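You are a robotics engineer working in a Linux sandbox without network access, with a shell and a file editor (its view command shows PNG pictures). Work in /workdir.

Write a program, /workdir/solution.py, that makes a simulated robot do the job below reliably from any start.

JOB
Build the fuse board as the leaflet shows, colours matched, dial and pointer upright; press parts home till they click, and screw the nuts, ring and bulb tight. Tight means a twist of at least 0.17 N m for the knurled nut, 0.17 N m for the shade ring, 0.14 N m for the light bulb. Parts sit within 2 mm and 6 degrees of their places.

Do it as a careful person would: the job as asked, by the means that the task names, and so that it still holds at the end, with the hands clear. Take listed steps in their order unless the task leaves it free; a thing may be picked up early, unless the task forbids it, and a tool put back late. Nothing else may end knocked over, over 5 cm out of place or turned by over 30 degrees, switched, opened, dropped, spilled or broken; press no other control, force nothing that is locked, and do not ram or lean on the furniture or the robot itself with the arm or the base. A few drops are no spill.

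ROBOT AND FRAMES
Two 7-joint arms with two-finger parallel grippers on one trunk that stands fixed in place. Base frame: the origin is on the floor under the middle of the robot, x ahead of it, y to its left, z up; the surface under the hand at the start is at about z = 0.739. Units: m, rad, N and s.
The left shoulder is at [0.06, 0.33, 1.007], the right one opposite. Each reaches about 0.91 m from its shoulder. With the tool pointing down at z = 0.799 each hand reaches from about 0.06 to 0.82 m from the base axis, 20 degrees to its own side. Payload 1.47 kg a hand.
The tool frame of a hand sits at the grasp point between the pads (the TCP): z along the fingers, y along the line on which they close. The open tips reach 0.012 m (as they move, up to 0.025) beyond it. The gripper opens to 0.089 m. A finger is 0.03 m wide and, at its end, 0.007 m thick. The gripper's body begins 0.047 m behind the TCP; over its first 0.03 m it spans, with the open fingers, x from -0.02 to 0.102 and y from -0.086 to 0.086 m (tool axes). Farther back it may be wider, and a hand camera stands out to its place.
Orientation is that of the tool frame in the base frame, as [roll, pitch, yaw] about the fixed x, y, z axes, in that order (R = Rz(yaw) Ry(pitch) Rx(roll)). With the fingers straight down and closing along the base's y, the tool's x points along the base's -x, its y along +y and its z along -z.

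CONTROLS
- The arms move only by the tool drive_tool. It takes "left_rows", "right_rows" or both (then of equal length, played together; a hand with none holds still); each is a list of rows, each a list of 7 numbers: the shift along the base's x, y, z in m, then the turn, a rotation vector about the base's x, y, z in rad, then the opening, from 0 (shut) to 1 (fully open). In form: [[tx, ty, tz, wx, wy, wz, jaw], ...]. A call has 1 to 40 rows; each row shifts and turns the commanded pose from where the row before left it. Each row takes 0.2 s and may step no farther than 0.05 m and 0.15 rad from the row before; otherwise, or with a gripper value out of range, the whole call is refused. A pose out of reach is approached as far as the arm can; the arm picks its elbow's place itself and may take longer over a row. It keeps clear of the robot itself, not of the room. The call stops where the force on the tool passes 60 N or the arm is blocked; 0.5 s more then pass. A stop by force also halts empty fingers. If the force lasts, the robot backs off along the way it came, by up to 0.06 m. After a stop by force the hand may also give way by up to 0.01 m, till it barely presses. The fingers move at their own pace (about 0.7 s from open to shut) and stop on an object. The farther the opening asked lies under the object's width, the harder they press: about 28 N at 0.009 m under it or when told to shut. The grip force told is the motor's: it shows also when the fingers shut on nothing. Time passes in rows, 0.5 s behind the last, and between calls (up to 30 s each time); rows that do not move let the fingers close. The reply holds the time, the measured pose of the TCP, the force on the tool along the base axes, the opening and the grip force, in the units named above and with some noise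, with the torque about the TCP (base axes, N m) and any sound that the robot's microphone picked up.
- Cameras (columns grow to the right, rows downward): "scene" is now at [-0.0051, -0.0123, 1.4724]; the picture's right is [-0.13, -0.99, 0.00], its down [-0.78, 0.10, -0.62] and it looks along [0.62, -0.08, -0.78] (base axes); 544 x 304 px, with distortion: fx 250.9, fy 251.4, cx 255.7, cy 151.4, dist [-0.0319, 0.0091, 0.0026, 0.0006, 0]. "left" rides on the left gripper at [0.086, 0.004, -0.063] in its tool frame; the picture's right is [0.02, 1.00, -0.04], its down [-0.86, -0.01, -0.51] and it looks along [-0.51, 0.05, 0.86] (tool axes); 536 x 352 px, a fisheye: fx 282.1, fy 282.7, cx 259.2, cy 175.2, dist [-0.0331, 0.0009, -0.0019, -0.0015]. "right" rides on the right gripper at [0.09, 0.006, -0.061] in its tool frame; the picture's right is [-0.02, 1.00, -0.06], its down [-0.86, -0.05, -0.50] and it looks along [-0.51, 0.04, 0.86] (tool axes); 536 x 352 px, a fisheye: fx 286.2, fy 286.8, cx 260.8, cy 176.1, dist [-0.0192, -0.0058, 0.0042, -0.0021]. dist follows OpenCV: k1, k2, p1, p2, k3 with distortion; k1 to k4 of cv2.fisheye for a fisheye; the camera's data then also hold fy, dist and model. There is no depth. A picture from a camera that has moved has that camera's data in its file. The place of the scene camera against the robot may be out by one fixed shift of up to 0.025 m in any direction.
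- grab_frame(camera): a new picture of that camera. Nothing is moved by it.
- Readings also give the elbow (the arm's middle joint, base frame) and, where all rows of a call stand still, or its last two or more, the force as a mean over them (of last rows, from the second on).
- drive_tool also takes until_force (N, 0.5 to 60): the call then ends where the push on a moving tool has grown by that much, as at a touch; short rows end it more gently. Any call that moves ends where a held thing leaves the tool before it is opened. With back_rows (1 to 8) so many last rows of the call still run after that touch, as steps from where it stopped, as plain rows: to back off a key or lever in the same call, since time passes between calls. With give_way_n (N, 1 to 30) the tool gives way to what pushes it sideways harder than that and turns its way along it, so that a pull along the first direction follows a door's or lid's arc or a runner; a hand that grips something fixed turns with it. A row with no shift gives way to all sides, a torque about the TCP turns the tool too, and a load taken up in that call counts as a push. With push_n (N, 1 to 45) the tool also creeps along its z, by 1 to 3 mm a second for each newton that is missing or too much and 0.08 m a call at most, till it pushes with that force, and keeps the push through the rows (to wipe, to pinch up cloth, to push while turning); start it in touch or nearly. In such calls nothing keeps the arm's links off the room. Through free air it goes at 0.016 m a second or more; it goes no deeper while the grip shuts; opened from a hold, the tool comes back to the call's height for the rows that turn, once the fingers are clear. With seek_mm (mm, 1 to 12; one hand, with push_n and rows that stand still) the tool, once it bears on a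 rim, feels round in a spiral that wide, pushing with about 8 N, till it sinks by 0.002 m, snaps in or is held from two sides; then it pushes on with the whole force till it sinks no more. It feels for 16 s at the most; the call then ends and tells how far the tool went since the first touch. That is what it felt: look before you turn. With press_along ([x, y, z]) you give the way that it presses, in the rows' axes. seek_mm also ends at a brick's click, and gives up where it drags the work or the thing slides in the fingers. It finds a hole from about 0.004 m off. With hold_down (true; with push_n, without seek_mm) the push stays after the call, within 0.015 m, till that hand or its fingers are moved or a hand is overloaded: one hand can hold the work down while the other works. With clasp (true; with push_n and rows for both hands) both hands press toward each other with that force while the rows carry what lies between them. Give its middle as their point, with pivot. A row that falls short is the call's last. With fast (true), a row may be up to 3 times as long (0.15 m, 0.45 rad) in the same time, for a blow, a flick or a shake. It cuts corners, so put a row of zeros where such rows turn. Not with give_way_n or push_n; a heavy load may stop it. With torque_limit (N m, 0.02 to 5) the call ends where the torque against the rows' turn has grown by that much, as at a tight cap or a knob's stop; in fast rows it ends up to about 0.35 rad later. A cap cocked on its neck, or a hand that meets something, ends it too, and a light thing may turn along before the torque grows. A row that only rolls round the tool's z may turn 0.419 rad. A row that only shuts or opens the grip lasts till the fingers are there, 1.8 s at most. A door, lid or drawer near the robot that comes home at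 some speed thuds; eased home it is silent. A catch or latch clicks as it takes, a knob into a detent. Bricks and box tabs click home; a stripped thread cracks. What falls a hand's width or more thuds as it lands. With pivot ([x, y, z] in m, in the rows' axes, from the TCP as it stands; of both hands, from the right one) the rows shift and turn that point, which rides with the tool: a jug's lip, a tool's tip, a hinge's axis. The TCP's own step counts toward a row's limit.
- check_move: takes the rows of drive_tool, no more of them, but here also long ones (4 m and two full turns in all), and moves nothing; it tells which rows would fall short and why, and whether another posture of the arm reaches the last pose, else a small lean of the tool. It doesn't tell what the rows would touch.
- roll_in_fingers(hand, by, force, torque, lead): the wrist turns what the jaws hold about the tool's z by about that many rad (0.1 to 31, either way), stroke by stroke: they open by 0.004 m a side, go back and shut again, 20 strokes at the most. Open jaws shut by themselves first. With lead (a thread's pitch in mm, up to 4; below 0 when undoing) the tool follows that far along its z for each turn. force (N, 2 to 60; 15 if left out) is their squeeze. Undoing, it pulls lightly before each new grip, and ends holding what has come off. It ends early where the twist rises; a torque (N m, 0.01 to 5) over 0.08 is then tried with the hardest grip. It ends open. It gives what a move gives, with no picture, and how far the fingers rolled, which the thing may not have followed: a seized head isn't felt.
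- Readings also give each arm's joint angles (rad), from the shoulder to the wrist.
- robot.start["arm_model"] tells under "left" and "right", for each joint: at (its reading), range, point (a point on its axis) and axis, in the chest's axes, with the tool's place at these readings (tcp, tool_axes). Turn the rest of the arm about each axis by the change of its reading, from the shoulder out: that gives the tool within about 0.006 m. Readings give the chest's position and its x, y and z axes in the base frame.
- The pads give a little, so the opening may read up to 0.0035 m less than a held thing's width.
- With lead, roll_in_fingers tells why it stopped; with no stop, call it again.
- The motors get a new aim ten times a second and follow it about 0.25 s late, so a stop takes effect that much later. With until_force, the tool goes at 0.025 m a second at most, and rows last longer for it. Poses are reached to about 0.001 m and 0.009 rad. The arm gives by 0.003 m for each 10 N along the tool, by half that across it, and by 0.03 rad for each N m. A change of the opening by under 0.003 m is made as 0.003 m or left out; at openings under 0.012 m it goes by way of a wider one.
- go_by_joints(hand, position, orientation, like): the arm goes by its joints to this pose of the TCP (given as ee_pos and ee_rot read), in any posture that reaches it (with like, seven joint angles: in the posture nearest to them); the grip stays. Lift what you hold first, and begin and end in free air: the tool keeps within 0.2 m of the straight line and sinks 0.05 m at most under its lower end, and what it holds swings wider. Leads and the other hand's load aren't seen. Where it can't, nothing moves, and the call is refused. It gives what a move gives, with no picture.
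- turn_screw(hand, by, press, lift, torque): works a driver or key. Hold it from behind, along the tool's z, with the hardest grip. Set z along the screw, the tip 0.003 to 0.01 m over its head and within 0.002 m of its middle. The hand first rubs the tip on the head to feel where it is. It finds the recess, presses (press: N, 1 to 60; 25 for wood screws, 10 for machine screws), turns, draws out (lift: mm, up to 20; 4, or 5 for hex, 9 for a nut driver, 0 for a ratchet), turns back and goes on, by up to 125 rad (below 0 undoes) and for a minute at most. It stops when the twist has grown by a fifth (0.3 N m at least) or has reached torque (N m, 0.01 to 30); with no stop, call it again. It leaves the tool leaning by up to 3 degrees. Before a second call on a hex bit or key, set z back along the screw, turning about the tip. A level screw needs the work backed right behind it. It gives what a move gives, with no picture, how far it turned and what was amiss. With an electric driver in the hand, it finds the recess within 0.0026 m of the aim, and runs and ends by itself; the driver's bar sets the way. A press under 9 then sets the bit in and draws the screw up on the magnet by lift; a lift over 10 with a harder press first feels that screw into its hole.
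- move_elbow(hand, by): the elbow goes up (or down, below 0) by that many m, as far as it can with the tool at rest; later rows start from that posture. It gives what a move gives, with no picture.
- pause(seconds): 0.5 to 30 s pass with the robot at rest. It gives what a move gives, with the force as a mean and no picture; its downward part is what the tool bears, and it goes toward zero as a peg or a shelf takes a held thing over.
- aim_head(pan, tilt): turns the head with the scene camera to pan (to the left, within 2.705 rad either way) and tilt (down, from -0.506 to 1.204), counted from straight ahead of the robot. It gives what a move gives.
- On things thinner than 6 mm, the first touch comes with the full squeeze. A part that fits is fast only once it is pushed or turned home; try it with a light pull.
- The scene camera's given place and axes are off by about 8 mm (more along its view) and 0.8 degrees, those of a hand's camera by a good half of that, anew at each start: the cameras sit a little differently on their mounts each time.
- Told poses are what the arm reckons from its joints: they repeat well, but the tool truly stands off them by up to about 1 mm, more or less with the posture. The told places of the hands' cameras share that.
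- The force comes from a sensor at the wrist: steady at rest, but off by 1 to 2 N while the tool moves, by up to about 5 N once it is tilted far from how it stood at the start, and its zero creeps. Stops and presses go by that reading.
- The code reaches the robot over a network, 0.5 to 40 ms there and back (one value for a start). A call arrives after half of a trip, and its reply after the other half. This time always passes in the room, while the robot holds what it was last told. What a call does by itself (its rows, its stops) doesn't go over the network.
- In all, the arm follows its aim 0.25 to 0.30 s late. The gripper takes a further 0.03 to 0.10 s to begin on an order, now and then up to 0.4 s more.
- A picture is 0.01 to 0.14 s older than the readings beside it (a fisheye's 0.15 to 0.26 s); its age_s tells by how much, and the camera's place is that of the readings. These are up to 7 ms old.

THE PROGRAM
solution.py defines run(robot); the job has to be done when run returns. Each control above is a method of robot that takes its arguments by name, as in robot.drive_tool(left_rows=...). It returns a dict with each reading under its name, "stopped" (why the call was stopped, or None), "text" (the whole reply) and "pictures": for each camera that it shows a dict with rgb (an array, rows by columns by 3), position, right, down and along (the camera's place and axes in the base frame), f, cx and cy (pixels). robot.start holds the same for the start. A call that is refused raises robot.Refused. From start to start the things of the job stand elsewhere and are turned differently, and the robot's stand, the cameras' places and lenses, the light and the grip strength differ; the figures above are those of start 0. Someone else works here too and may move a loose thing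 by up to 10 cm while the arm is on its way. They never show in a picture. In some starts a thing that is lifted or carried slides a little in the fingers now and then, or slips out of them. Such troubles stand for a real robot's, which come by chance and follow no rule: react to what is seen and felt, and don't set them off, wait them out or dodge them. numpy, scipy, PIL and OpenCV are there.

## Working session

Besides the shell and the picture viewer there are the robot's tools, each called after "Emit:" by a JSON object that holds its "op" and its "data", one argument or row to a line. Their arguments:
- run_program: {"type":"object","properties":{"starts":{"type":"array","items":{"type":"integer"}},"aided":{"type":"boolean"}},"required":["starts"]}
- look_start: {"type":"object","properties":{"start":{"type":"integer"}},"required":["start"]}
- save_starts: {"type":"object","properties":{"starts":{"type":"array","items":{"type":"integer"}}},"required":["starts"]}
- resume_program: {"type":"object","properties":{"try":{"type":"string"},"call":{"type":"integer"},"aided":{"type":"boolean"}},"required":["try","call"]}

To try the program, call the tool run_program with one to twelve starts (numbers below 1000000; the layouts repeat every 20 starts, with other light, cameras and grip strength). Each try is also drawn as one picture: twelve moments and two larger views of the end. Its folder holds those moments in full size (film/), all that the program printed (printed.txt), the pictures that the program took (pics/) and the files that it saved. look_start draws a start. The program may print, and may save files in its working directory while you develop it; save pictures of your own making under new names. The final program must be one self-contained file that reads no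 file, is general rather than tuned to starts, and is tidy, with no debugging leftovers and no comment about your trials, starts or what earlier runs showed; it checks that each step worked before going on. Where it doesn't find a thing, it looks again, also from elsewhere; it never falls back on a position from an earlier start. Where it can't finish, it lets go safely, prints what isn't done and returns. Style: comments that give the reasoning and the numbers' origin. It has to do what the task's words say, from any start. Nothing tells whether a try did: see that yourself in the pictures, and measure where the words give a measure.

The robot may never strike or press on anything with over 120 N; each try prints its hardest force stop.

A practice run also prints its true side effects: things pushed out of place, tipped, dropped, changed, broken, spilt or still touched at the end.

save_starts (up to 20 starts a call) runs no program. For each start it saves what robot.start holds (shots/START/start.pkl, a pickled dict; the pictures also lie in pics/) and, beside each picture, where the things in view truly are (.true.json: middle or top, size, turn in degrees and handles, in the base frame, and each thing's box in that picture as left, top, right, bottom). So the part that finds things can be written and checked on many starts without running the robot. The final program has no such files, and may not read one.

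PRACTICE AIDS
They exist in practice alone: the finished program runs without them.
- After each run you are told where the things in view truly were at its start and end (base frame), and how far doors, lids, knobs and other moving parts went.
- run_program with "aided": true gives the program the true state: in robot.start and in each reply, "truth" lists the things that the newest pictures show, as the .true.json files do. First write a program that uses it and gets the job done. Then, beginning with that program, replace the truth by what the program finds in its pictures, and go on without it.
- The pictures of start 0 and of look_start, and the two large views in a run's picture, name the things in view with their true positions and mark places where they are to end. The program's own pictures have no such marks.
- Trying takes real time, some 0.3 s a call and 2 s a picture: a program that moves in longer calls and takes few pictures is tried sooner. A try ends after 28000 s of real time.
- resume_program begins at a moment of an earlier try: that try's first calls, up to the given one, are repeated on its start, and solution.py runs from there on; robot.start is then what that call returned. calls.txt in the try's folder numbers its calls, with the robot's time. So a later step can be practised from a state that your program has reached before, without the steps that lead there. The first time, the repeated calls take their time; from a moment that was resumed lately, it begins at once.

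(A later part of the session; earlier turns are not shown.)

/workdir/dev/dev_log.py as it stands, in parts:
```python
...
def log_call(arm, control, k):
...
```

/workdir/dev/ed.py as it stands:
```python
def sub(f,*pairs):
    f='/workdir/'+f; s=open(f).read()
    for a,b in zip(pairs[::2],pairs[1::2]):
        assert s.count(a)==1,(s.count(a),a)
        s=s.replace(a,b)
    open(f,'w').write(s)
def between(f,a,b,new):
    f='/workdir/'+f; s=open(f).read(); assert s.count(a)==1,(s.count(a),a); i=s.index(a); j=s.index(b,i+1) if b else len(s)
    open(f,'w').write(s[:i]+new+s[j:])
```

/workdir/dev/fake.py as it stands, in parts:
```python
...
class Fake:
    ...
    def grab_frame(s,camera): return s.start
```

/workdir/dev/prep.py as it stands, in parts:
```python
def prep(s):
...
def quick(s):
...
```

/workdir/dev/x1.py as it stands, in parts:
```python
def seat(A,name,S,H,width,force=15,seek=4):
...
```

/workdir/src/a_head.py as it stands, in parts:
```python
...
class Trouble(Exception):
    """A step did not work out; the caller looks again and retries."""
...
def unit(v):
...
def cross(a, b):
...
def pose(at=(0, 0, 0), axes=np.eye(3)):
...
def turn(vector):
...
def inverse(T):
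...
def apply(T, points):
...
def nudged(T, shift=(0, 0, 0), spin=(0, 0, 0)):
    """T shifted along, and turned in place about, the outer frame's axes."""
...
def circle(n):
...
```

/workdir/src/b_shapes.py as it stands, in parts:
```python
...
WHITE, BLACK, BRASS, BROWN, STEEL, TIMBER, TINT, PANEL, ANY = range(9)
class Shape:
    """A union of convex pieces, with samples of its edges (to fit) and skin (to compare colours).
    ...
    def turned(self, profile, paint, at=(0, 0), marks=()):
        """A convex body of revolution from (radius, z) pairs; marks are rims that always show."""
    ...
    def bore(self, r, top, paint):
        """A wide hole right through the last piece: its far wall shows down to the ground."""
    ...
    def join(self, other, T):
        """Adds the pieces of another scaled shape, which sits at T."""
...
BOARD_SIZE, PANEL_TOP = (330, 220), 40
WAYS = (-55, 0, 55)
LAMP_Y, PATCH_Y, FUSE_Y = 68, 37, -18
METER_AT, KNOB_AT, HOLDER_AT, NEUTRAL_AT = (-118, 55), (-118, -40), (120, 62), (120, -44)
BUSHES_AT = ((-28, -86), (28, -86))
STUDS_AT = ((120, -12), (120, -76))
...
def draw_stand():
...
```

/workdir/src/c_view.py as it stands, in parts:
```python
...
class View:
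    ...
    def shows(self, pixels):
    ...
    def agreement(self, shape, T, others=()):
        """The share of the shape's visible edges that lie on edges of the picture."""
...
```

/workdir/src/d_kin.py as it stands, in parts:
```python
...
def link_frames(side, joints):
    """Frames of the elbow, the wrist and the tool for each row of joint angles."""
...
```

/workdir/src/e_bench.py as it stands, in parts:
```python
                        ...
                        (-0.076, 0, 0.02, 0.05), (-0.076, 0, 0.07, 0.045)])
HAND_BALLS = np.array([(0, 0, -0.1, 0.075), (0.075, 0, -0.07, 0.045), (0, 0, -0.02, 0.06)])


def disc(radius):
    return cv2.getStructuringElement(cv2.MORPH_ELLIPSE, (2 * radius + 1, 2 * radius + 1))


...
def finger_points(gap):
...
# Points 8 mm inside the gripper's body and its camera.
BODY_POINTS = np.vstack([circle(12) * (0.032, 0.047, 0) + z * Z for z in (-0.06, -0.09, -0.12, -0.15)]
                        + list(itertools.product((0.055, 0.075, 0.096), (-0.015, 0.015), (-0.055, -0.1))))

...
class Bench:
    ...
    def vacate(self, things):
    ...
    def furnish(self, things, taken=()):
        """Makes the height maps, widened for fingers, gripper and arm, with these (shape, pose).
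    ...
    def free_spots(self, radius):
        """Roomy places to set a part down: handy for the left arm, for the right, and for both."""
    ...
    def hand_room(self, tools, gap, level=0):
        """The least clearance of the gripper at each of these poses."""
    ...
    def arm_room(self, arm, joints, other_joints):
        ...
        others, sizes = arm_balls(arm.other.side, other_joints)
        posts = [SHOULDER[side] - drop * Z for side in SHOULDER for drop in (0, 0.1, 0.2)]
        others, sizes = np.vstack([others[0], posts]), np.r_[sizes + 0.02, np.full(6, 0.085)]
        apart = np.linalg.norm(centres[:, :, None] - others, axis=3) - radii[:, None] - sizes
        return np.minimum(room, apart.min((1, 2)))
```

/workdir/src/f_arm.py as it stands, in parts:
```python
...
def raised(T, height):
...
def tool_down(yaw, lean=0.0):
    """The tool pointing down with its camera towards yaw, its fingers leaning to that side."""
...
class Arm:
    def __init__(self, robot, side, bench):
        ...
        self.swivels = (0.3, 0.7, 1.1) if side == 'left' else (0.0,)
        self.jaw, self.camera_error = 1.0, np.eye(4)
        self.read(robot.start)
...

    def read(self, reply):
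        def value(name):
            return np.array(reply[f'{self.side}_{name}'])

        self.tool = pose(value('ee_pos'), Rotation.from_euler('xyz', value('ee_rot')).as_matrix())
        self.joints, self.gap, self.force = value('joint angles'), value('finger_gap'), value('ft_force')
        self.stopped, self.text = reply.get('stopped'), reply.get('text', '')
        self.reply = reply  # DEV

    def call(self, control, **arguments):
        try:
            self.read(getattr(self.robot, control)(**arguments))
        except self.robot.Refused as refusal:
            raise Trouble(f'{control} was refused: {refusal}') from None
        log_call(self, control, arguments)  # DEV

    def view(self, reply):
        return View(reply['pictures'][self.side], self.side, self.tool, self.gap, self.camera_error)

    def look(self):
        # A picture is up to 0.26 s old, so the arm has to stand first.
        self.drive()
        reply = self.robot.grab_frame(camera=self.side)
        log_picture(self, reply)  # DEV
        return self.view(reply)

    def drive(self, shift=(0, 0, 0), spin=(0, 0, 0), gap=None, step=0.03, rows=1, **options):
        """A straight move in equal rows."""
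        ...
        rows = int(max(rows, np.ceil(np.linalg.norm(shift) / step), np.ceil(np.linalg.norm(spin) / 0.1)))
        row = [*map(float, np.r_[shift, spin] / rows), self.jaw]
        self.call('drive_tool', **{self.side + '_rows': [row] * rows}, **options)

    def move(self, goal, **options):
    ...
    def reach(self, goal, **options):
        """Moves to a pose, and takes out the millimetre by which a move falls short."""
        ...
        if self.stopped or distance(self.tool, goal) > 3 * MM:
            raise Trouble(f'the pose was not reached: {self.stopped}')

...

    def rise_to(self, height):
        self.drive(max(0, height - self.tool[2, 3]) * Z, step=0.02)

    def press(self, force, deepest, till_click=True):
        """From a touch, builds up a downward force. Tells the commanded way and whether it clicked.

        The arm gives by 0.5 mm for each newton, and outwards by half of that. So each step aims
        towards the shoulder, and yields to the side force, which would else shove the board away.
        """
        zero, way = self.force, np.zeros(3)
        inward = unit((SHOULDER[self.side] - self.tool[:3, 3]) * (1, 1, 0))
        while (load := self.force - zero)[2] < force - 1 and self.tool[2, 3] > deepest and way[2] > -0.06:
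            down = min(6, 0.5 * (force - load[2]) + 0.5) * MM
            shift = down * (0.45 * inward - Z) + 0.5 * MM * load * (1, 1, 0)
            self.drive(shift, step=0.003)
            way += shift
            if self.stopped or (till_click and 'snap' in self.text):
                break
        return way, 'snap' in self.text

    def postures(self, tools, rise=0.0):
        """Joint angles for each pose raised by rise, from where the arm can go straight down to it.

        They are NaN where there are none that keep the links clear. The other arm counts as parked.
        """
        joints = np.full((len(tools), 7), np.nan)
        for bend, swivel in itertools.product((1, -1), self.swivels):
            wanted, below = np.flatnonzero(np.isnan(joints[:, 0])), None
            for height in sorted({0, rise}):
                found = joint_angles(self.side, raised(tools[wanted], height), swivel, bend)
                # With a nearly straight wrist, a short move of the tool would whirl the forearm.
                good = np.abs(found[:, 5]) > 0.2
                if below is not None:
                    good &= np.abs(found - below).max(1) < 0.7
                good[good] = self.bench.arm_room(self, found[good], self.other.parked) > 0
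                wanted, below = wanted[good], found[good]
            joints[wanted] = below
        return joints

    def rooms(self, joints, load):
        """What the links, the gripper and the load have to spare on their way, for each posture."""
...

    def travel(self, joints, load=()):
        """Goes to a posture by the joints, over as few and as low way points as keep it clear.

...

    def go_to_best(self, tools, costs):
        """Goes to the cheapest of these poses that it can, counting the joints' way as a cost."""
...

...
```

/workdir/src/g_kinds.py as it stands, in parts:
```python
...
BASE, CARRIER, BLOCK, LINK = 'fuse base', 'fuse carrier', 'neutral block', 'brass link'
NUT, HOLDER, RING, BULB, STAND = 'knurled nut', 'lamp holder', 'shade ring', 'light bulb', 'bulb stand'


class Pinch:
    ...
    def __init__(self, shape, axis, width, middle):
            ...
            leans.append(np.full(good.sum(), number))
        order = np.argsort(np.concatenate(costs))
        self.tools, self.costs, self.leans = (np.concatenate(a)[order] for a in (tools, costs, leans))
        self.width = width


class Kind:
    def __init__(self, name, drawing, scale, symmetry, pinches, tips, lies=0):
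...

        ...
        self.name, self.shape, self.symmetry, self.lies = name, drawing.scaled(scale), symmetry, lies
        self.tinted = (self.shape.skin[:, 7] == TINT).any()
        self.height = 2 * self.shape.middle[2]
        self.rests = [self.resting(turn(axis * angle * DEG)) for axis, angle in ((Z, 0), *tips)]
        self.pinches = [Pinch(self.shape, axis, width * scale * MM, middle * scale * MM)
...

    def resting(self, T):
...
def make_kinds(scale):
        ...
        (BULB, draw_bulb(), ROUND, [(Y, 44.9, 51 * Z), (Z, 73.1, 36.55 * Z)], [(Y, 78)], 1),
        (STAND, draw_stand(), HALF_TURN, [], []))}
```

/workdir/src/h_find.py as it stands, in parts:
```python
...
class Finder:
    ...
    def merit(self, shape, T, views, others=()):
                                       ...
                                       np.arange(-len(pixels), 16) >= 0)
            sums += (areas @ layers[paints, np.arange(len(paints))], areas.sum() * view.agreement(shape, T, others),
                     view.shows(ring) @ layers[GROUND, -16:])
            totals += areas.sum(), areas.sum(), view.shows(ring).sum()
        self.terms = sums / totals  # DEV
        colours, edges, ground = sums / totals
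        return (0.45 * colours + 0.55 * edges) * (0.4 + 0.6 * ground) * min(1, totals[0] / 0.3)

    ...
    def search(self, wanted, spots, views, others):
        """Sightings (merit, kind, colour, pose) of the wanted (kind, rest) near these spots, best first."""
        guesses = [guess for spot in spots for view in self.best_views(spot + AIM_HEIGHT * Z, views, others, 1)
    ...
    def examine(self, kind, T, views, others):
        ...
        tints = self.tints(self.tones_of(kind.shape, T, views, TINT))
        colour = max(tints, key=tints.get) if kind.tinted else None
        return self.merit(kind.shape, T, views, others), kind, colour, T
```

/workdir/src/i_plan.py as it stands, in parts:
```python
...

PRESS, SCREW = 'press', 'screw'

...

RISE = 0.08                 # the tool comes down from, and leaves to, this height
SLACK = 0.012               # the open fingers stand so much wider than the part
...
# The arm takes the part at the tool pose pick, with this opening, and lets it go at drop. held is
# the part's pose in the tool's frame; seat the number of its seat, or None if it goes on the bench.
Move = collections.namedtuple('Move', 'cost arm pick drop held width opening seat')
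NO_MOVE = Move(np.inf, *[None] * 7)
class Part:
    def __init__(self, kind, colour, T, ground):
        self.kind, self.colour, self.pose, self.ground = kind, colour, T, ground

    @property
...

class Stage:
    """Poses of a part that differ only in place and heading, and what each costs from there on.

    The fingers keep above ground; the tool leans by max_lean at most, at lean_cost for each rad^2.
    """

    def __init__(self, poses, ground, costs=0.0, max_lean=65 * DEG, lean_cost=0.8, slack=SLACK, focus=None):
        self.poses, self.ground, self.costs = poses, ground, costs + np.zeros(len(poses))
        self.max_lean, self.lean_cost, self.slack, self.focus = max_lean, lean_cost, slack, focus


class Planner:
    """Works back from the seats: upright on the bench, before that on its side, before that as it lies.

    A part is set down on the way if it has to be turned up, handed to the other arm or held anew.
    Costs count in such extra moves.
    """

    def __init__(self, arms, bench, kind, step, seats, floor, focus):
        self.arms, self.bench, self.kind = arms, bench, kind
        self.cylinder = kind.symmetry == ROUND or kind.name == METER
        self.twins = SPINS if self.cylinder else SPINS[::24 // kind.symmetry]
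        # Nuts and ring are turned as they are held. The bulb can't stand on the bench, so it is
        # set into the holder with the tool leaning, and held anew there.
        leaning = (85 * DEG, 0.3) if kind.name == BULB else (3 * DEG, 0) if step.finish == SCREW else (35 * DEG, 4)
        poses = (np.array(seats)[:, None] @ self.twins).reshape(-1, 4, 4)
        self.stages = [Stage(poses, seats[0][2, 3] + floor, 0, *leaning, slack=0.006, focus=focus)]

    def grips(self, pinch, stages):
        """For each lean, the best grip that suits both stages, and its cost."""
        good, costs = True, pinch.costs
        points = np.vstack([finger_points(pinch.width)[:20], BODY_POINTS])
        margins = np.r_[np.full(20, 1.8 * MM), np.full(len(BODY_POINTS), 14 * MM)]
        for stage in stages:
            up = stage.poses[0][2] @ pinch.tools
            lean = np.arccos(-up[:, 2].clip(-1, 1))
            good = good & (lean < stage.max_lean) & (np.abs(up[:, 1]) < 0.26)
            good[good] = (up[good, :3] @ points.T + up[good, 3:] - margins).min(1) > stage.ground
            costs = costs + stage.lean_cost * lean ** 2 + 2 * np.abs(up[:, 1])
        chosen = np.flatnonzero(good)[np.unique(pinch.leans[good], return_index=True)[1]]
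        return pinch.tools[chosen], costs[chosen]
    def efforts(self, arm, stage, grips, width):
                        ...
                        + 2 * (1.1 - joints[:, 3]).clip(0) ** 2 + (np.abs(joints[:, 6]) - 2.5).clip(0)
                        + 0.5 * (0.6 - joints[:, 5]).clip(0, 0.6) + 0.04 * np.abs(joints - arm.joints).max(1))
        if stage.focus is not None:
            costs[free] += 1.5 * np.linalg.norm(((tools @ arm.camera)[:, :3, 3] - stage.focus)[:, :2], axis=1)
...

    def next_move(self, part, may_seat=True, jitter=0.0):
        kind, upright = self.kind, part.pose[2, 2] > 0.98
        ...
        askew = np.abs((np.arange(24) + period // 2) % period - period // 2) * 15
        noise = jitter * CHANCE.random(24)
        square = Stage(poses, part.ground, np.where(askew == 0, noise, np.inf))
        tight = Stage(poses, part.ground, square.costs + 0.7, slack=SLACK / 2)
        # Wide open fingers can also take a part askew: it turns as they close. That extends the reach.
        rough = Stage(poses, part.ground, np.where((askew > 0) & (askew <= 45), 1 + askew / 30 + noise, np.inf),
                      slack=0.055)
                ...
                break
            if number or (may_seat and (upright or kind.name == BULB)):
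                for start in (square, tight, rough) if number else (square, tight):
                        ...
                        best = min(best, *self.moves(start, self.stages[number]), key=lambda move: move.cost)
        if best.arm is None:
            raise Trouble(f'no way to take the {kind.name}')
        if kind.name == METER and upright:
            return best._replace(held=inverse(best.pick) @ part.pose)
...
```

View /workdir/v/a.png

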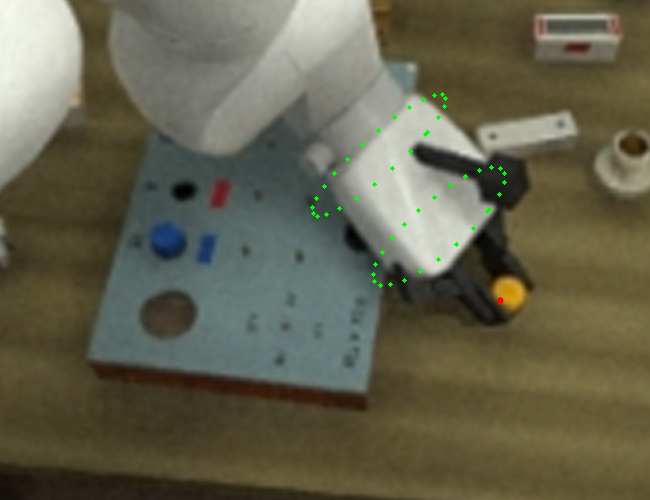

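```bash
cd /workdir/dev && python3 - <<'E'
from ed import *
sub('src/e_bench.py',
"""BODY_POINTS = np.vstack([circle(12) * (0.032, 0.047, 0) + z * Z for z in (-0.06, -0.09, -0.12, -0.15)]
""","""BODY_POINTS = np.vstack([0.051 * circle(16) + z * Z for z in (-0.085, -0.11, -0.135, -0.16)]
""",
"""        others, sizes = np.vstack([others[0], posts]), np.r_[sizes + 0.02, np.full(6, 0.085)]
""","""        others, sizes = np.vstack([others[0], TRUNK_BALLS[:, :3]]), np.r_[sizes + 0.02, TRUNK_BALLS[:, 3]]
""",
"""        posts = [SHOULDER[side] - drop * Z for side in SHOULDER for drop in (0, 0.1, 0.2)]
""","",
"""(0, 0, -0.02, 0.06)])
""","""(0, 0, -0.02, 0.06)])
# In the base frame: the arms' feet, the beam that bears them, and the head's post.
TRUNK_BALLS = np.array([(0.06, y, z, 0.085) for y in (-0.33, 0.33) for z in (0.8, 0.9, 1.0)]
                       + [(0.02, y, 0.68, 0.14) for y in (-0.2, -0.1, 0, 0.1, 0.2)]
                       + [(-0.03, 0, z, 0.12) for z in (0.8, 0.9, 1.0, 1.1, 1.2, 1.3, 1.45)])
""")

between('src/f_arm.py','    def read(self, reply):','    def view(self, reply):','''    def read(self, reply):
        def value(name):
            return np.array(reply[f'{self.side}_{name}'])

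        self.tool = pose(value('ee_pos'), Rotation.from_euler('xyz', value('ee_rot')).as_matrix())
        self.joints, self.gap = value('joint angles'), value('finger_gap')
        self.force, self.torque, self.stopped = value('ft_force'), value('torque'), reply.get('stopped')

    def ask(self, control, **arguments):
        try:
            reply = getattr(self.robot, control)(**arguments)
        except self.robot.Refused as refusal:
            say('REFUSED', self.side, arguments, self.joints)  # DEV
            raise Trouble(f'{control} was refused ({refusal})') from None
        # A part snaps as it goes home, and pops if it comes out again.
        heard = ' '.join(line for line in reply['text'].splitlines() if line.startswith('heard'))
        self.clicks += heard.count('snap') - heard.count('pop')
        return reply

    def call(self, control, **arguments):
        reply = self.ask(control, **arguments)
        self.read(reply)
        log_call(self, reply, control, arguments)  # DEV

''')
sub('src/f_arm.py',"self.jaw, self.camera_error = 1.0, np.eye(4)","self.jaw, self.clicks, self.camera_error = 1.0, 0, np.eye(4)",
"self.robot.grab_frame(camera=self.side)","self.ask('grab_frame', camera=self.side)",
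"""        row = [*map(float""","""        rows = min(rows, 40)
        row = [*map(float""",
"f'the pose was not reached: {self.stopped}'","'the hand was held up'")
between('src/f_arm.py','    def rise_to(self','    def postures(self','''    def rise_to(self, height):
        for _ in range(2):
            if self.tool[2, 3] < height - 3 * MM:
                self.drive((height - self.tool[2, 3]) * Z, step=0.02)

    def press(self, force, enough, seek=False):
        """From a touch, bears down with a growing force till enough() holds; then eases off.

        The arm gives by 0.5 mm for each newton, and outwards by half of that. So each step aims
        towards the shoulder, and yields to the side force, which would else shove the board away.
        With seek, the tool then slides round in a widening spiral, to find a hole close by.
        """
        zero, aim = self.force, self.tool[:3, 3].copy()
        slant = 0.45 * unit((SHOULDER[self.side] - aim) * (1, 1, 0)) - Z

        def shifts():
            for _ in range(20):
                load = self.force - zero
                # The robot gives up a plain move that lags its aim by 4 cm.
                if load[2] > force - 1 or self.tool[2, 3] - aim[2] > 0.026:
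                    break
                yield (min(6, 0.6 * (force - load[2]) + 0.5) * slant + 0.5 * load * (1, 1, 0)) * MM
            if seek:
                spiral = np.tile(circle(6), (3, 1)) * np.linspace(1.3, 4, 18)[:, None] * MM
                yield from np.diff(spiral, axis=0, prepend=0, append=0)

        for shift in shifts():
            aim += shift
            self.drive(shift, step=0.003)
            if self.stopped or enough():
                break
        way = unit(aim - self.tool[:3, 3])
        if not (self.stopped or enough()) and (self.force - zero)[2] < force - 4 and force > 20:
            self.drive(rows=10, push_n=min(45, -force * way[2]), press_along=way.tolist())
            say('PUSHED ON', self.force - zero, enough())  # DEV
        for _ in range(8):
            load = self.force - zero
            if load[2] < 2 and np.linalg.norm(load) < 4:
                break
            self.drive((-0.55 * max(0, load[2]) * slant + 0.4 * load * (1, 1, 0)) * MM, step=0.01)

    def twist(self, torque):
        """Grips what is between the fingers and turns it on by degrees. Tells the twist that it bore."""
        opening = self.gap
        self.drive(rows=4)
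        zero, twists = self.torque[2], [0.0]
        self.drive(gap=0)
        # A single reading is 0.02 N m off at times, so it takes two in a row.
        while len(twists) < 16 and min(twists[-2:]) < torque:
            self.drive(spin=-0.012 * Z * (twists[-1] < torque + 0.05))
            twists.append(self.torque[2] - zero)
        self.drive(gap=opening)
        say('twists', np.round(twists[1:], 2))  # DEV
        return min(twists[-2:])

''')
between('src/f_arm.py','    def travel(self','    def go_to_best(self','''    def routes(self, joints, load):
        """Clear ways to a posture, as lists of way points: the fewest and the lowest first."""
        start, goal = self.joints, link_frames(self.side, joints)[2][0]
        if self.way_is_clear(start, joints, load):
            yield []
        halfway = link_frames(self.side, (start + joints) / 2)[2][0]
        ready = pose(SHOULDER[self.side] * (1, 0.5, 1) + (0.36, 0, 0.03))
        tools = [nudged(T, lift * Z + back * unit(SHOULDER[self.side] - T[:3, 3]))
                 for lift, back in ((0.03, 0), (0.06, 0), (0.1, 0.02), (0.17, 0.08))
                 for T in (halfway, self.tool, goal)]
        ways = self.postures(np.array(tools + [ready @ tool_down(yaw) for yaw in (0, -1.6, 1.6)]))
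        ways = [q for q in [(start + joints) / 2, *ways[~np.isnan(ways[:, 0])]] if np.min(self.rooms(q, load)) > 0]
        ways.sort(key=lambda q: link_frames(self.side, q)[2][0, 2, 3])
        firsts = [q for q in ways if self.way_is_clear(start, q, load)]
        lasts = [q for q in ways if self.way_is_clear(q, joints, load)]
        yield from ([a] for a in firsts for b in lasts if a is b)
        yield from ([a, b] for a in firsts for b in lasts if a is not b and self.way_is_clear(a, b, load))

    def travel(self, joints, load=()):
        """Goes to a posture by the joints. load: points of a held part, in the tool's frame."""
        start = self.joints
        for stops in itertools.islice(self.routes(joints, load), 3):
            with contextlib.suppress(Trouble):
                for q in [*stops, joints]:
                    T = link_frames(self.side, q)[2][0]
                    self.call('go_by_joints', hand=self.side, position=T[:3, 3].tolist(), like=q.tolist(),
                              orientation=Rotation.from_matrix(T[:3, :3]).as_euler('xyz').tolist())
                    if self.stopped or (len(load) and self.gap < 5 * MM):
                        break
                else:
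                    return
            if self.joints is not start:
                raise Trouble('the way was cut short')
        raise Trouble('there is no clear way')

''')

sub('src/g_kinds.py',"""'light bulb', 'bulb stand'
""","""'light bulb', 'bulb stand'
STUDS = 'studs'
""","""        (STAND, draw_stand(), HALF_TURN, [], []))}""","""        (STAND, draw_stand(), HALF_TURN, [], []),
        (STUDS, draw_studs(), HALF_TURN, [(Y, 69.7, 15 * Z)], []))}""")
s=open('/workdir/src/b_shapes.py').read()
open('/workdir/src/b_shapes.py','w').write(s+'''

def draw_studs():
    profile = [(2.85, 0), (2.85, 27.5)]
    return Shape(2).turned(profile, BRASS, (0, -32)).turned(profile, BRASS, (0, 32))
''')

sub('src/h_find.py',
"""            sums += (areas @ layers[paints, np.arange(len(paints))], areas.sum() * view.agreement(shape, T, others),
                     view.shows(ring) @ layers[GROUND, -16:])
            totals += areas.sum(), areas.sum(), view.shows(ring).sum()
""","""            painted = areas * (paints != ANY)
            sums += (painted @ layers[paints, np.arange(len(paints))], areas.sum() * view.agreement(shape, T, others),
                     view.shows(ring) @ layers[GROUND, -16:])
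            totals += painted.sum(), areas.sum(), view.shows(ring).sum()
""","min(1, totals[0] / 0.3)","min(1, totals[1] / 0.3)",
"Sightings (merit, kind, colour, pose)","Sightings (merit, kind, tints, pose)",
"""        colour = max(tints, key=tints.get) if kind.tinted else None
        return self.merit(kind.shape, T, views, others), kind, colour, T""",
"""        return self.merit(kind.shape, T, views, others), kind, tints, T""")
sub('src/g_kinds.py',"""        self.tinted = (self.shape.skin[:, 7] == TINT).any()
        self.height = 2 * self.shape.middle[2]
""","")

between('src/i_plan.py',"PRESS, SCREW = ","RISE = 0.08",'''# In the drawings' millimetres. places: on the panel. home: height of the part's underside over the
# panel. entry: how far above home it meets the rim or the pegs. floor: how far above its underside
# the fingers must keep. top, span: how high on the part, and how far apart, the fingertips press.
# A screwed part has a pitch, and the twist (N m) that the job asks. Ring and bulb are let go some
# way above home: met by a stiff hand, their thread jerks the holder out of its clips.
Step = collections.namedtuple('Step', 'name places home entry floor top span clicks pitch twist let_go',
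                              defaults=(0, True, 0, 0, 0))
STEPS = (Step(BUSH, BUSHES_AT, -11.5, 11.5, 11.5, 21.4),
         Step(LAMP, [(x, LAMP_Y) for x in WAYS], -21, 21, 21, 38.8),
         Step(KNOB, [KNOB_AT], 0, 11.5, 0, 22),
         Step(METER, [METER_AT], -20, 20, 20, 33.2, span=42),
         Step(BASE, [(x, FUSE_Y) for x in WAYS], 0, 10, 0, 28.2, span=62),
         Step(CARRIER, [(x, FUSE_Y) for x in WAYS], 12.2, 16, 16, 40),
         Step(BLOCK, [NEUTRAL_AT], 0, 29, 0, 18, clicks=False),
         Step(LINK, [NEUTRAL_AT], 18, 11, 0, 11.8, clicks=False),
         Step(NUT, STUDS_AT, 20.6, 8.4, 9, 17.7, clicks=False, pitch=1.75, twist=0.17),
         Step(HOLDER, [HOLDER_AT], -9, 9, 9, 18, span=38),
         Step(RING, [HOLDER_AT], 9, 29, 1, 15.6, span=36, clicks=False, pitch=3, twist=0.17, let_go=12),
         Step(BULB, [HOLDER_AT], 19, 19, 19, 73.3, clicks=False, pitch=3.6, twist=0.14, let_go=12))

''')
sub('src/i_plan.py',"""    def __init__(self, kind, colour, T, ground):
        self.kind, self.colour, self.pose, self.ground = kind, colour, T, ground
""","""    def __init__(self, kind, tints, T):
        self.kind, self.tints = kind, tints
        self.rest_at(T)

    def rest_at(self, T, ground=None):
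        \"\"\"With a ground, the part sits in a seat without being fast; else it lies on a flat.\"\"\"
        self.pose, self.seated = T, ground is not None
        self.ground = ground if self.seated else apply(T, self.kind.shape.outer)[:, 2].min()
""","if step.finish == SCREW else","if step.pitch else",
"0.5 * (0.6 - joints[:, 5]).clip(0, 0.6)","0.5 * (0.6 - joints[:, 5]).clip(0, 0.6) + 0.7 * (joints[:, 5] < 0)\n                       ",
"def __init__(self, arms, bench, kind, step, seats, floor, focus):\n        self.arms, self.bench, self.kind = arms, bench, kind",
"def __init__(self, arms, bench, kind, step, seats, floor, focus, jitter=0.0):\n        self.arms, self.bench, self.kind, self.jitter = arms, bench, kind, jitter",
"def next_move(self, part, may_seat=True, jitter=0.0):","def next_move(self, part):",
"        noise = jitter * CHANCE.random(24)\n","","np.where(askew == 0, noise, np.inf)","np.where(askew == 0, 0, np.inf)","1 + askew / 30 + noise","1 + askew / 30",
"(may_seat and (upright","(not part.seated and (upright",
"        if stage.focus is not None:","        costs += self.jitter * self.whims.setdefault((arm, stage), CHANCE.random(997))[np.arange(len(costs)) % 997]\n        if stage.focus is not None:",
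"        self.cylinder =","        self.whims = {}\n        self.cylinder =",
"""        if best.arm is None:
            raise Trouble(f'no way to take the {kind.name}')
        if kind.name == METER and upright:""","""        if best.arm and kind.name == METER and upright:""")
E
cat > plan_all.py <<'E'
exec(open('/workdir/dev/load.py').read()); exec(open('/workdir/dev/prep.py').read())
class FR:
    def __init__(s,n): s.start=pickle.load(open(f'/workdir/shots/{n}/start.pkl','rb'))
s=int(sys.argv[1]); rng=np.random.default_rng(s)
vs,tr,bench,F,board,B,k=quick(s); kinds=make_kinds(k)
parts=[Part(kinds[n],c,T) for m,n,c,T in pickle.load(open(f'/workdir/cache/inv{s}.pkl','rb'))[1]]
L,R=arms=[Arm(FR(s),sd,bench) for sd in ('left','right')]; L.other,R.other=R,L
bench.furnish([(board,B)])
for a in (R,L):
    q=a.postures(np.array([pose((.3,np.sign(SHOULDER[a.side][1])*y,1.08))@tool_down(0) for y in (.48,.42,.36,.3,.24)])); a.joints=a.parked=q[~np.isnan(q[:,0])][0]
for st in STEPS:
    for n,(at,p) in enumerate(zip(st.places,[p for p in parts if p.kind.name==st.name])):
        loc=pose(np.array([*at,PANEL_TOP+st.home])*k*MM); parts.remove(p); spot=p.spot; bench.vacate([(p.kind.shape,p.pose)]); out=[]
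        for r,rest in enumerate(p.kind.rests if n==0 else []):
            p.rest_at(pose(spot)@turn(rng.uniform(0,6.28)*Z)@rest); txt='%d:'%r
            for i in range(6):
                bench.furnish([(board,B)]+[(q.kind.shape,q.pose) for q in parts],[(p.kind.shape,p.pose)])
                m=Planner(arms,bench,p.kind,st,[B@loc],st.floor*k*MM,B[:3,3]).next_move(p)
                if not m.arm: txt+=' FAIL'; break
                lean=lambda T:np.arccos(min(1,-T[2,2]))/DEG*np.sign(T[2,0]+1e-6)
                txt+=' %s%.0f>%.0f'%(m.arm.side[0],lean(m.pick),lean(m.drop))+('*' if m.opening>m.width+.02 else '*t' if m.opening<m.width+.007 else '')
                if m.seat is not None: break
                p.rest_at(m.drop@m.held)
            out.append(txt)
        if out: print(st.name,spot[:2].round(2),' | '.join(out),flush=True)
        board.join(p.kind.shape,loc)
E
python3 plan_all.py 13
```

```text
cable bush [ 0.43 -0.29] 0: r0>0 | 1: r52>-38 r0>0 | 2: r32>-38 r0>0 | 3: FAIL
pilot lamp [0.68 0.46] 0: l0>0 | 1: l-19>60 l0>0 | 2: l12>-11 r41>-38 l0>0 | 3: FAIL
selector knob [0.59 0.41] 0: l0>0 | 1: FAIL | 2: FAIL | 3: l-44>52 r0>0 | 4: l32>-38 r0>0 | 5: FAIL
voltmeter [ 0.67 -0.33] 0: r0>0 | 1: r52>-38 r0>0 | 2: r-6>7 r52>-38 r0>0 | 3: r-45>45 r52>-38 r0>0
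fuse base [0.72 0.58] 0: l8>8 | 1: l53>-38 r0>0 | 2: l52>-38 r52>-38 r0>0 | 3: l-45>45 r0>0
fuse carrier [0.39 0.38] 0: l0>0 | 1: r-30>60 r0>0 | 2: r-16>60 r0>0 | 3: l-21>-8 r-38>52 r0>0 | 4: l-38>52 r-37>52 r0>0
neutral block [ 0.55 -0.06] 0: r0>0 | 1: FAIL
brass link [0.69 0.08] 0: l0>0 | 1: FAIL | 2: FAIL
knurled nut [ 0.49 -0.27] 0: r0>0 | 1: FAIL | 2: FAIL
lamp holder [ 0.52 -0.15] 0: l0>0 | 1: r65>-45 l0>0 | 2: r-20>23 l0>0 | 3: r-38>52 l0>0 | 4: r30>-40 r65>-45 l0>0
shade ring [ 0.62 -0.26] 0: r0>0 l0>0 | 1: r52>-38 l0>0
light bulb [ 0.76 -0.14] 0: r-15>-15 | 1: r-26>52
```

```bash
cd /workdir/dev && python3 - <<'E'
from ed import *
between('src/i_plan.py','class Stage:',None,'''class Stage:
    """Poses of a part that differ only in place and heading, and what each costs from there on.

    The fingers keep above ground, and open by slack. The tool leans by max_lean at most, at
    lean_cost for each rad^2, and by max_roll sideways. A part that is brought here may be let go
    from as high as fall. The camera had best be near the focus.
    """

    def __init__(self, poses, ground, costs=0.0, max_lean=62 * DEG, lean_cost=0.8, max_roll=15 * DEG,
                 slack=SLACK, fall=0.0, focus=None):
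        self.poses, self.ground, self.costs = poses, ground, costs + np.zeros(len(poses))
        self.max_lean, self.lean_cost, self.max_roll = max_lean, lean_cost, max_roll
        self.slack, self.fall, self.focus = slack, fall, focus


class Planner:
    """Works back from the seat: upright on the bench, before that on its side, before that as it lies.

    A part is set down on the way if it has to be turned up, handed to the other arm or held anew.
    Costs count in such extra moves; jitter blurs them, so that a retry goes another way.
    """

    def __init__(self, arms, bench, kind, jitter=0.0):
        self.arms, self.bench, self.kind, self.stages = arms, bench, kind, []
        self.twins = SPINS if kind.symmetry == ROUND or kind.name == METER else SPINS[::24 // kind.symmetry]
        self.whim = jitter * np.random.default_rng(int(100 * jitter)).normal(size=(3, 4)) * (0.2, 0.2, 0.2, 1)

    def grips(self, pinch, start, end):
        """For each lean, the best grip that suits both stages, its cost, and the fall that it needs."""
        good, costs = np.ones(len(pinch.tools), bool), pinch.costs
        points = np.vstack([finger_points(pinch.width + SLACK), BODY_POINTS])
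        margins = np.where(np.arange(-len(points), 0) < -len(BODY_POINTS), 1.8 * MM, 14 * MM)
        for stage, allowed in ((start, 0), (end, end.fall)):
            up, falls = stage.poses[0][2] @ pinch.tools, np.zeros(len(good))
            lean = np.arccos(-up[:, 2].clip(-1, 1))
            good &= (lean < stage.max_lean) & (np.abs(up[:, 1]) < np.sin(stage.max_roll))
            falls[good] = (stage.ground + margins - up[good, :3] @ points.T - up[good, 3:]).max(1).clip(0)
            good &= falls <= allowed
            costs = costs + stage.lean_cost * lean ** 2 + 2 * np.abs(up[:, 1]) + 200 * falls
        order = np.flatnonzero(good)[np.argsort(costs[good])]
        chosen = order[np.unique(pinch.leans[order], return_index=True)[1]]
        return pinch.tools[chosen], costs[chosen], falls[chosen]

    def efforts(self, arm, stage, grips, width, falls=0.0):
        """What it costs the arm to have each grip (rows) on each of the stage's poses (columns)."""
        tools = stage.poses @ grips[:, None]
        tools[..., 2, 3] += np.reshape(falls, (-1, 1))
        tools = tools.reshape(-1, 4, 4)
        costs, opening = np.tile(stage.costs, len(grips)), min(FULL_GAP, width + stage.slack)
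        flange = tools[:, :3, 3] - WRIST_TO_TCP[2] * tools[:, :3, 2]
        free = np.isfinite(costs) & (np.linalg.norm(flange - SHOULDER[arm.side], axis=1) < 0.725)
        free[free] = self.bench.hand_room(tools[free], opening) > 0.5 * MM
        tools, costs[~free] = tools[free], np.inf
        joints = arm.postures(tools, RISE)
        # Better a roomy place, a bent elbow, a wrist bent forwards, and a short way.
        costs[free] += (0.25 * (self.bench.hand_room(tools, opening, 1) < 0)
                        + 2 * (1.1 - joints[:, 3]).clip(0) ** 2 + (np.abs(joints[:, 6]) - 2.5).clip(0)
                        + 0.5 * (0.6 - joints[:, 5]).clip(0, 0.6) + 0.7 * (joints[:, 5] < 0)
                        + 0.04 * np.abs(joints - arm.joints).max(1) + np.abs((tools[:, :3] * self.whim).sum((1, 2))))
        if stage.focus is not None:
            costs[free] += 1.5 * np.linalg.norm(((tools @ arm.camera)[:, :3, 3] - stage.focus)[:, :2], axis=1)
        return np.nan_to_num(costs, nan=np.inf, posinf=np.inf).reshape(len(grips), -1)

    def moves(self, start, end, paired=False):
        """The cheapest move from each of one stage's poses to the next stage; if paired, to the same number."""
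        best = [NO_MOVE] * len(start.poses)
        for pinch in self.kind.pinches:
            grips, costs, falls = self.grips(pinch, start, end)
            for arm in self.arms if len(grips) and pinch.width < FULL_GAP - 4 * MM else ():
                taking = self.efforts(arm, start, grips, pinch.width) + costs[:, None]
                usable = np.flatnonzero(np.isfinite(taking).any(1))
                usable = usable[np.argsort(taking[usable].min(1))[:16]]
                if not len(usable):
                    continue
                leaving = self.efforts(arm, end, grips[usable], pinch.width, falls[usable])
                ends = np.arange(len(start.poses))[None] % len(end.poses) if paired else leaving.argmin(1)[:, None]
                totals = taking[usable] + np.take_along_axis(leaving, ends, 1)
                for i, k in enumerate(totals.argmin(0)):
                    if totals[k, i] < best[i].cost:
                        grip, goal = grips[usable[k]], end.poses[np.broadcast_to(ends, totals.shape)[k, i]]
                        best[i] = Move(totals[k, i], arm, start.poses[i] @ grip, raised(goal @ grip, falls[usable[k]]),
                                       inverse(grip), pinch.width, min(FULL_GAP, pinch.width + start.slack),
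                                       end.focus is not None)
        return best

    def on_bench(self, rest, **limits):
        spots = np.array([pose(at) for at in self.bench.free_spots(self.kind.shape.radius)])
        spins = SPINS if self.kind.name == METER else SPINS[::2]
        return Stage((spots[:, None] @ spins @ rest).reshape(-1, 4, 4), self.bench.top, **limits)

    def take(self, part, end, best=NO_MOVE):
        """The cheapest move of the part to a stage, if it beats the best so far."""
        poses = pose(part.spot) @ SPINS @ pose(-part.spot) @ part.pose
        period = 24 // len(self.twins) if abs(part.pose[2, 2]) > 0.98 else 24
        askew = np.abs((np.arange(24) + period // 2) % period - period // 2) * 15
        square = np.where(askew == 0, 0, np.inf)
        starts = [Stage(poses, part.ground, square), Stage(poses, part.ground, square + 0.7, slack=SLACK / 2)]
        if end.focus is None and not part.seated:
            # Wide open fingers can also take a part askew: it turns as they close. That extends the reach.
            starts.append(Stage(poses, part.ground, np.where(askew <= 45, 1 + askew / 30, np.inf), slack=0.055))
        for start in starts:
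            if best.cost > start.costs.min() + end.costs.min():
                best = min(best, *self.moves(start, end, self.dial_matters(end)), key=lambda move: move.cost)
        return best

    def dial_matters(self, end):
        """The voltmeter can be taken from any side, but has to arrive with its dial upright."""
        return self.kind.name == METER and end.focus is not None

    def next_move(self, part, step, seat, floor, focus):
        kind, upright = self.kind, part.pose[2, 2] > 0.98
        # Nuts and ring are turned as they are held. The bulb can't stand on the bench, so it is
        # set into the holder with the tool leaning, and held anew there.
        leaning = (85 * DEG, 0.3) if kind.name == BULB else (3 * DEG, 0) if step.pitch else (35 * DEG, 4)
        stage = Stage(seat @ self.twins, floor, 0, *leaning, slack=SLACK / 2, focus=focus)
        best = self.take(part, stage) if not part.seated and (upright or kind.name == BULB) else NO_MOVE
        rests = kind.rests[1:2] if kind.name == BULB else kind.rests[:1] if upright else kind.rests[:2]
        if not upright and all(part.pose[2, :3] @ rest[2, :3] < 0.99 for rest in rests):
            rests = rests + [kind.resting(part.pose)]
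        for rest in rests:
            if best.cost < stage.costs.min() + (1.5 if upright else 2.2):
                break
            later, stage = stage, self.on_bench(rest, fall=0.007)
            stage.costs = 1 + np.array([move.cost for move in self.moves(stage, later, self.dial_matters(later))])
            best = self.take(part, stage, best)
        if not (best.arm or upright):
            return self.topple(part)
        if best.arm and kind.name == METER and upright:
            return best._replace(held=inverse(best.pick) @ part.pose)
        return best

    def topple(self, part):
        """What can't be turned up neatly is tilted that way as far as the hand can, and let go low."""
        axis = unit(cross(part.pose[:3, 2] + 0.05 * part.pose[:3, 0], Z))
        if self.kind.symmetry == HALF_TURN:
            axis = part.pose[:3, 1] * np.copysign(1, axis @ part.pose[:3, 1])
        for angle in (100, 80, 55):
            rest = self.kind.resting(turn(axis * angle * DEG) @ part.pose)
            if (move := self.take(part, self.on_bench(rest, max_roll=58 * DEG, fall=0.025))).arm:
                break
        return move
''')
sub('src/i_plan.py',"""; seat the number of its seat, or None if it goes on the bench.""","""; final tells whether it goes to its seat.""","held width opening seat'","held width opening final'",
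"self.arms, self.bench, self.kind, self.stages = arms, bench, kind, []","self.arms, self.bench, self.kind = arms, bench, kind")
sub('src/g_kinds.py',"""        order = np.argsort(np.concatenate(costs))
        self.tools, self.costs, self.leans = (np.concatenate(a)[order] for a in (tools, costs, leans))
""","""        self.tools, self.costs, self.leans = map(np.concatenate, (tools, costs, leans))
""")
sub('dev/plan_all.py',"Planner(arms,bench,p.kind,st,[B@loc],st.floor*k*MM,B[:3,3]).next_move(p)","Planner(arms,bench,p.kind).next_move(p,st,B@loc,(B@loc)[2,3]+st.floor*k*MM,B[:3,3])",
"                if m.seat is not None: break\n                p.rest_at(m.drop@m.held)","""                if m.final: break
                p.rest_at(m.drop@m.held); f=p.ground-bench.top; txt+='f%.0f'%(f/MM) if f>.5*MM else ''; p.rest_at(raised(p.pose,-f))
                if all(p.pose[2,:3]@r[2,:3]<.999 for r in p.kind.rests): txt+=' TOPPLE'; break""")
E
time python3 plan_all.py 13
```

```text
cable bush [ 0.43 -0.29] 0: r0>0 | 1: r52>-38f1 r0>0 | 2: r32>-38 r0>0 | 3: r-38>52f6 r-37>52 r0>0
pilot lamp [0.68 0.46] 0: l0>0 | 1: l-19>60 l0>0 | 2: l12>-11 r-34>45 l0>0 | 3: l60>-41f7 r41>-38 l0>0
selector knob [0.59 0.41] 0: l0>0 | 1: l-39>61f7 TOPPLE | 2: l-39>61f7 TOPPLE | 3: l-44>52 r0>0 | 4: l32>-38 r0>0 | 5: l-38>42 TOPPLE
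voltmeter [ 0.67 -0.33] 0: r0>0 | 1: r52>-38 r0>0 | 2: r-6>7 r52>-38 r0>0 | 3: r-45>45 r52>-38 r0>0
fuse base [0.72 0.58] 0: l8>8 | 1: l53>-38 r0>0 | 2: l52>-38 r52>-38 r0>0 | 3: l-45>45 r0>0
fuse carrier [0.39 0.38] 0: l0>0 | 1: r-30>60 r0>0 | 2: r-16>60 r0>0 | 3: l-21>-8 r-38>52 r0>0 | 4: l-38>52 r52>-38 r0>0
neutral block [ 0.55 -0.06] 0: r0>0 | 1: r0>55f3 TOPPLE
brass link [0.69 0.08] 0: l0>0 | 1: FAIL | 2: l14>52 TOPPLE
knurled nut [ 0.49 -0.27] 0: r0>0 | 1: l-30>60 r0>0 | 2: r60>-30f3 r52>-38f1 r0>0
lamp holder [ 0.52 -0.15] 0: l0>0 | 1: r58>-52f4 l0>0 | 2: r-20>23 l0>0 | 3: r-38>52 l0>0 | 4: r-38>32 r57>-52f4 l0>0
shade ring [ 0.62 -0.26] 0: r0>0 l0>0 | 1: r52>-38 l0>0
light bulb [ 0.76 -0.14] 0: r-15>-15 | 1: r-26>52
real	0m21.271s
user	0m20.917s
sys	0m0.340s
```

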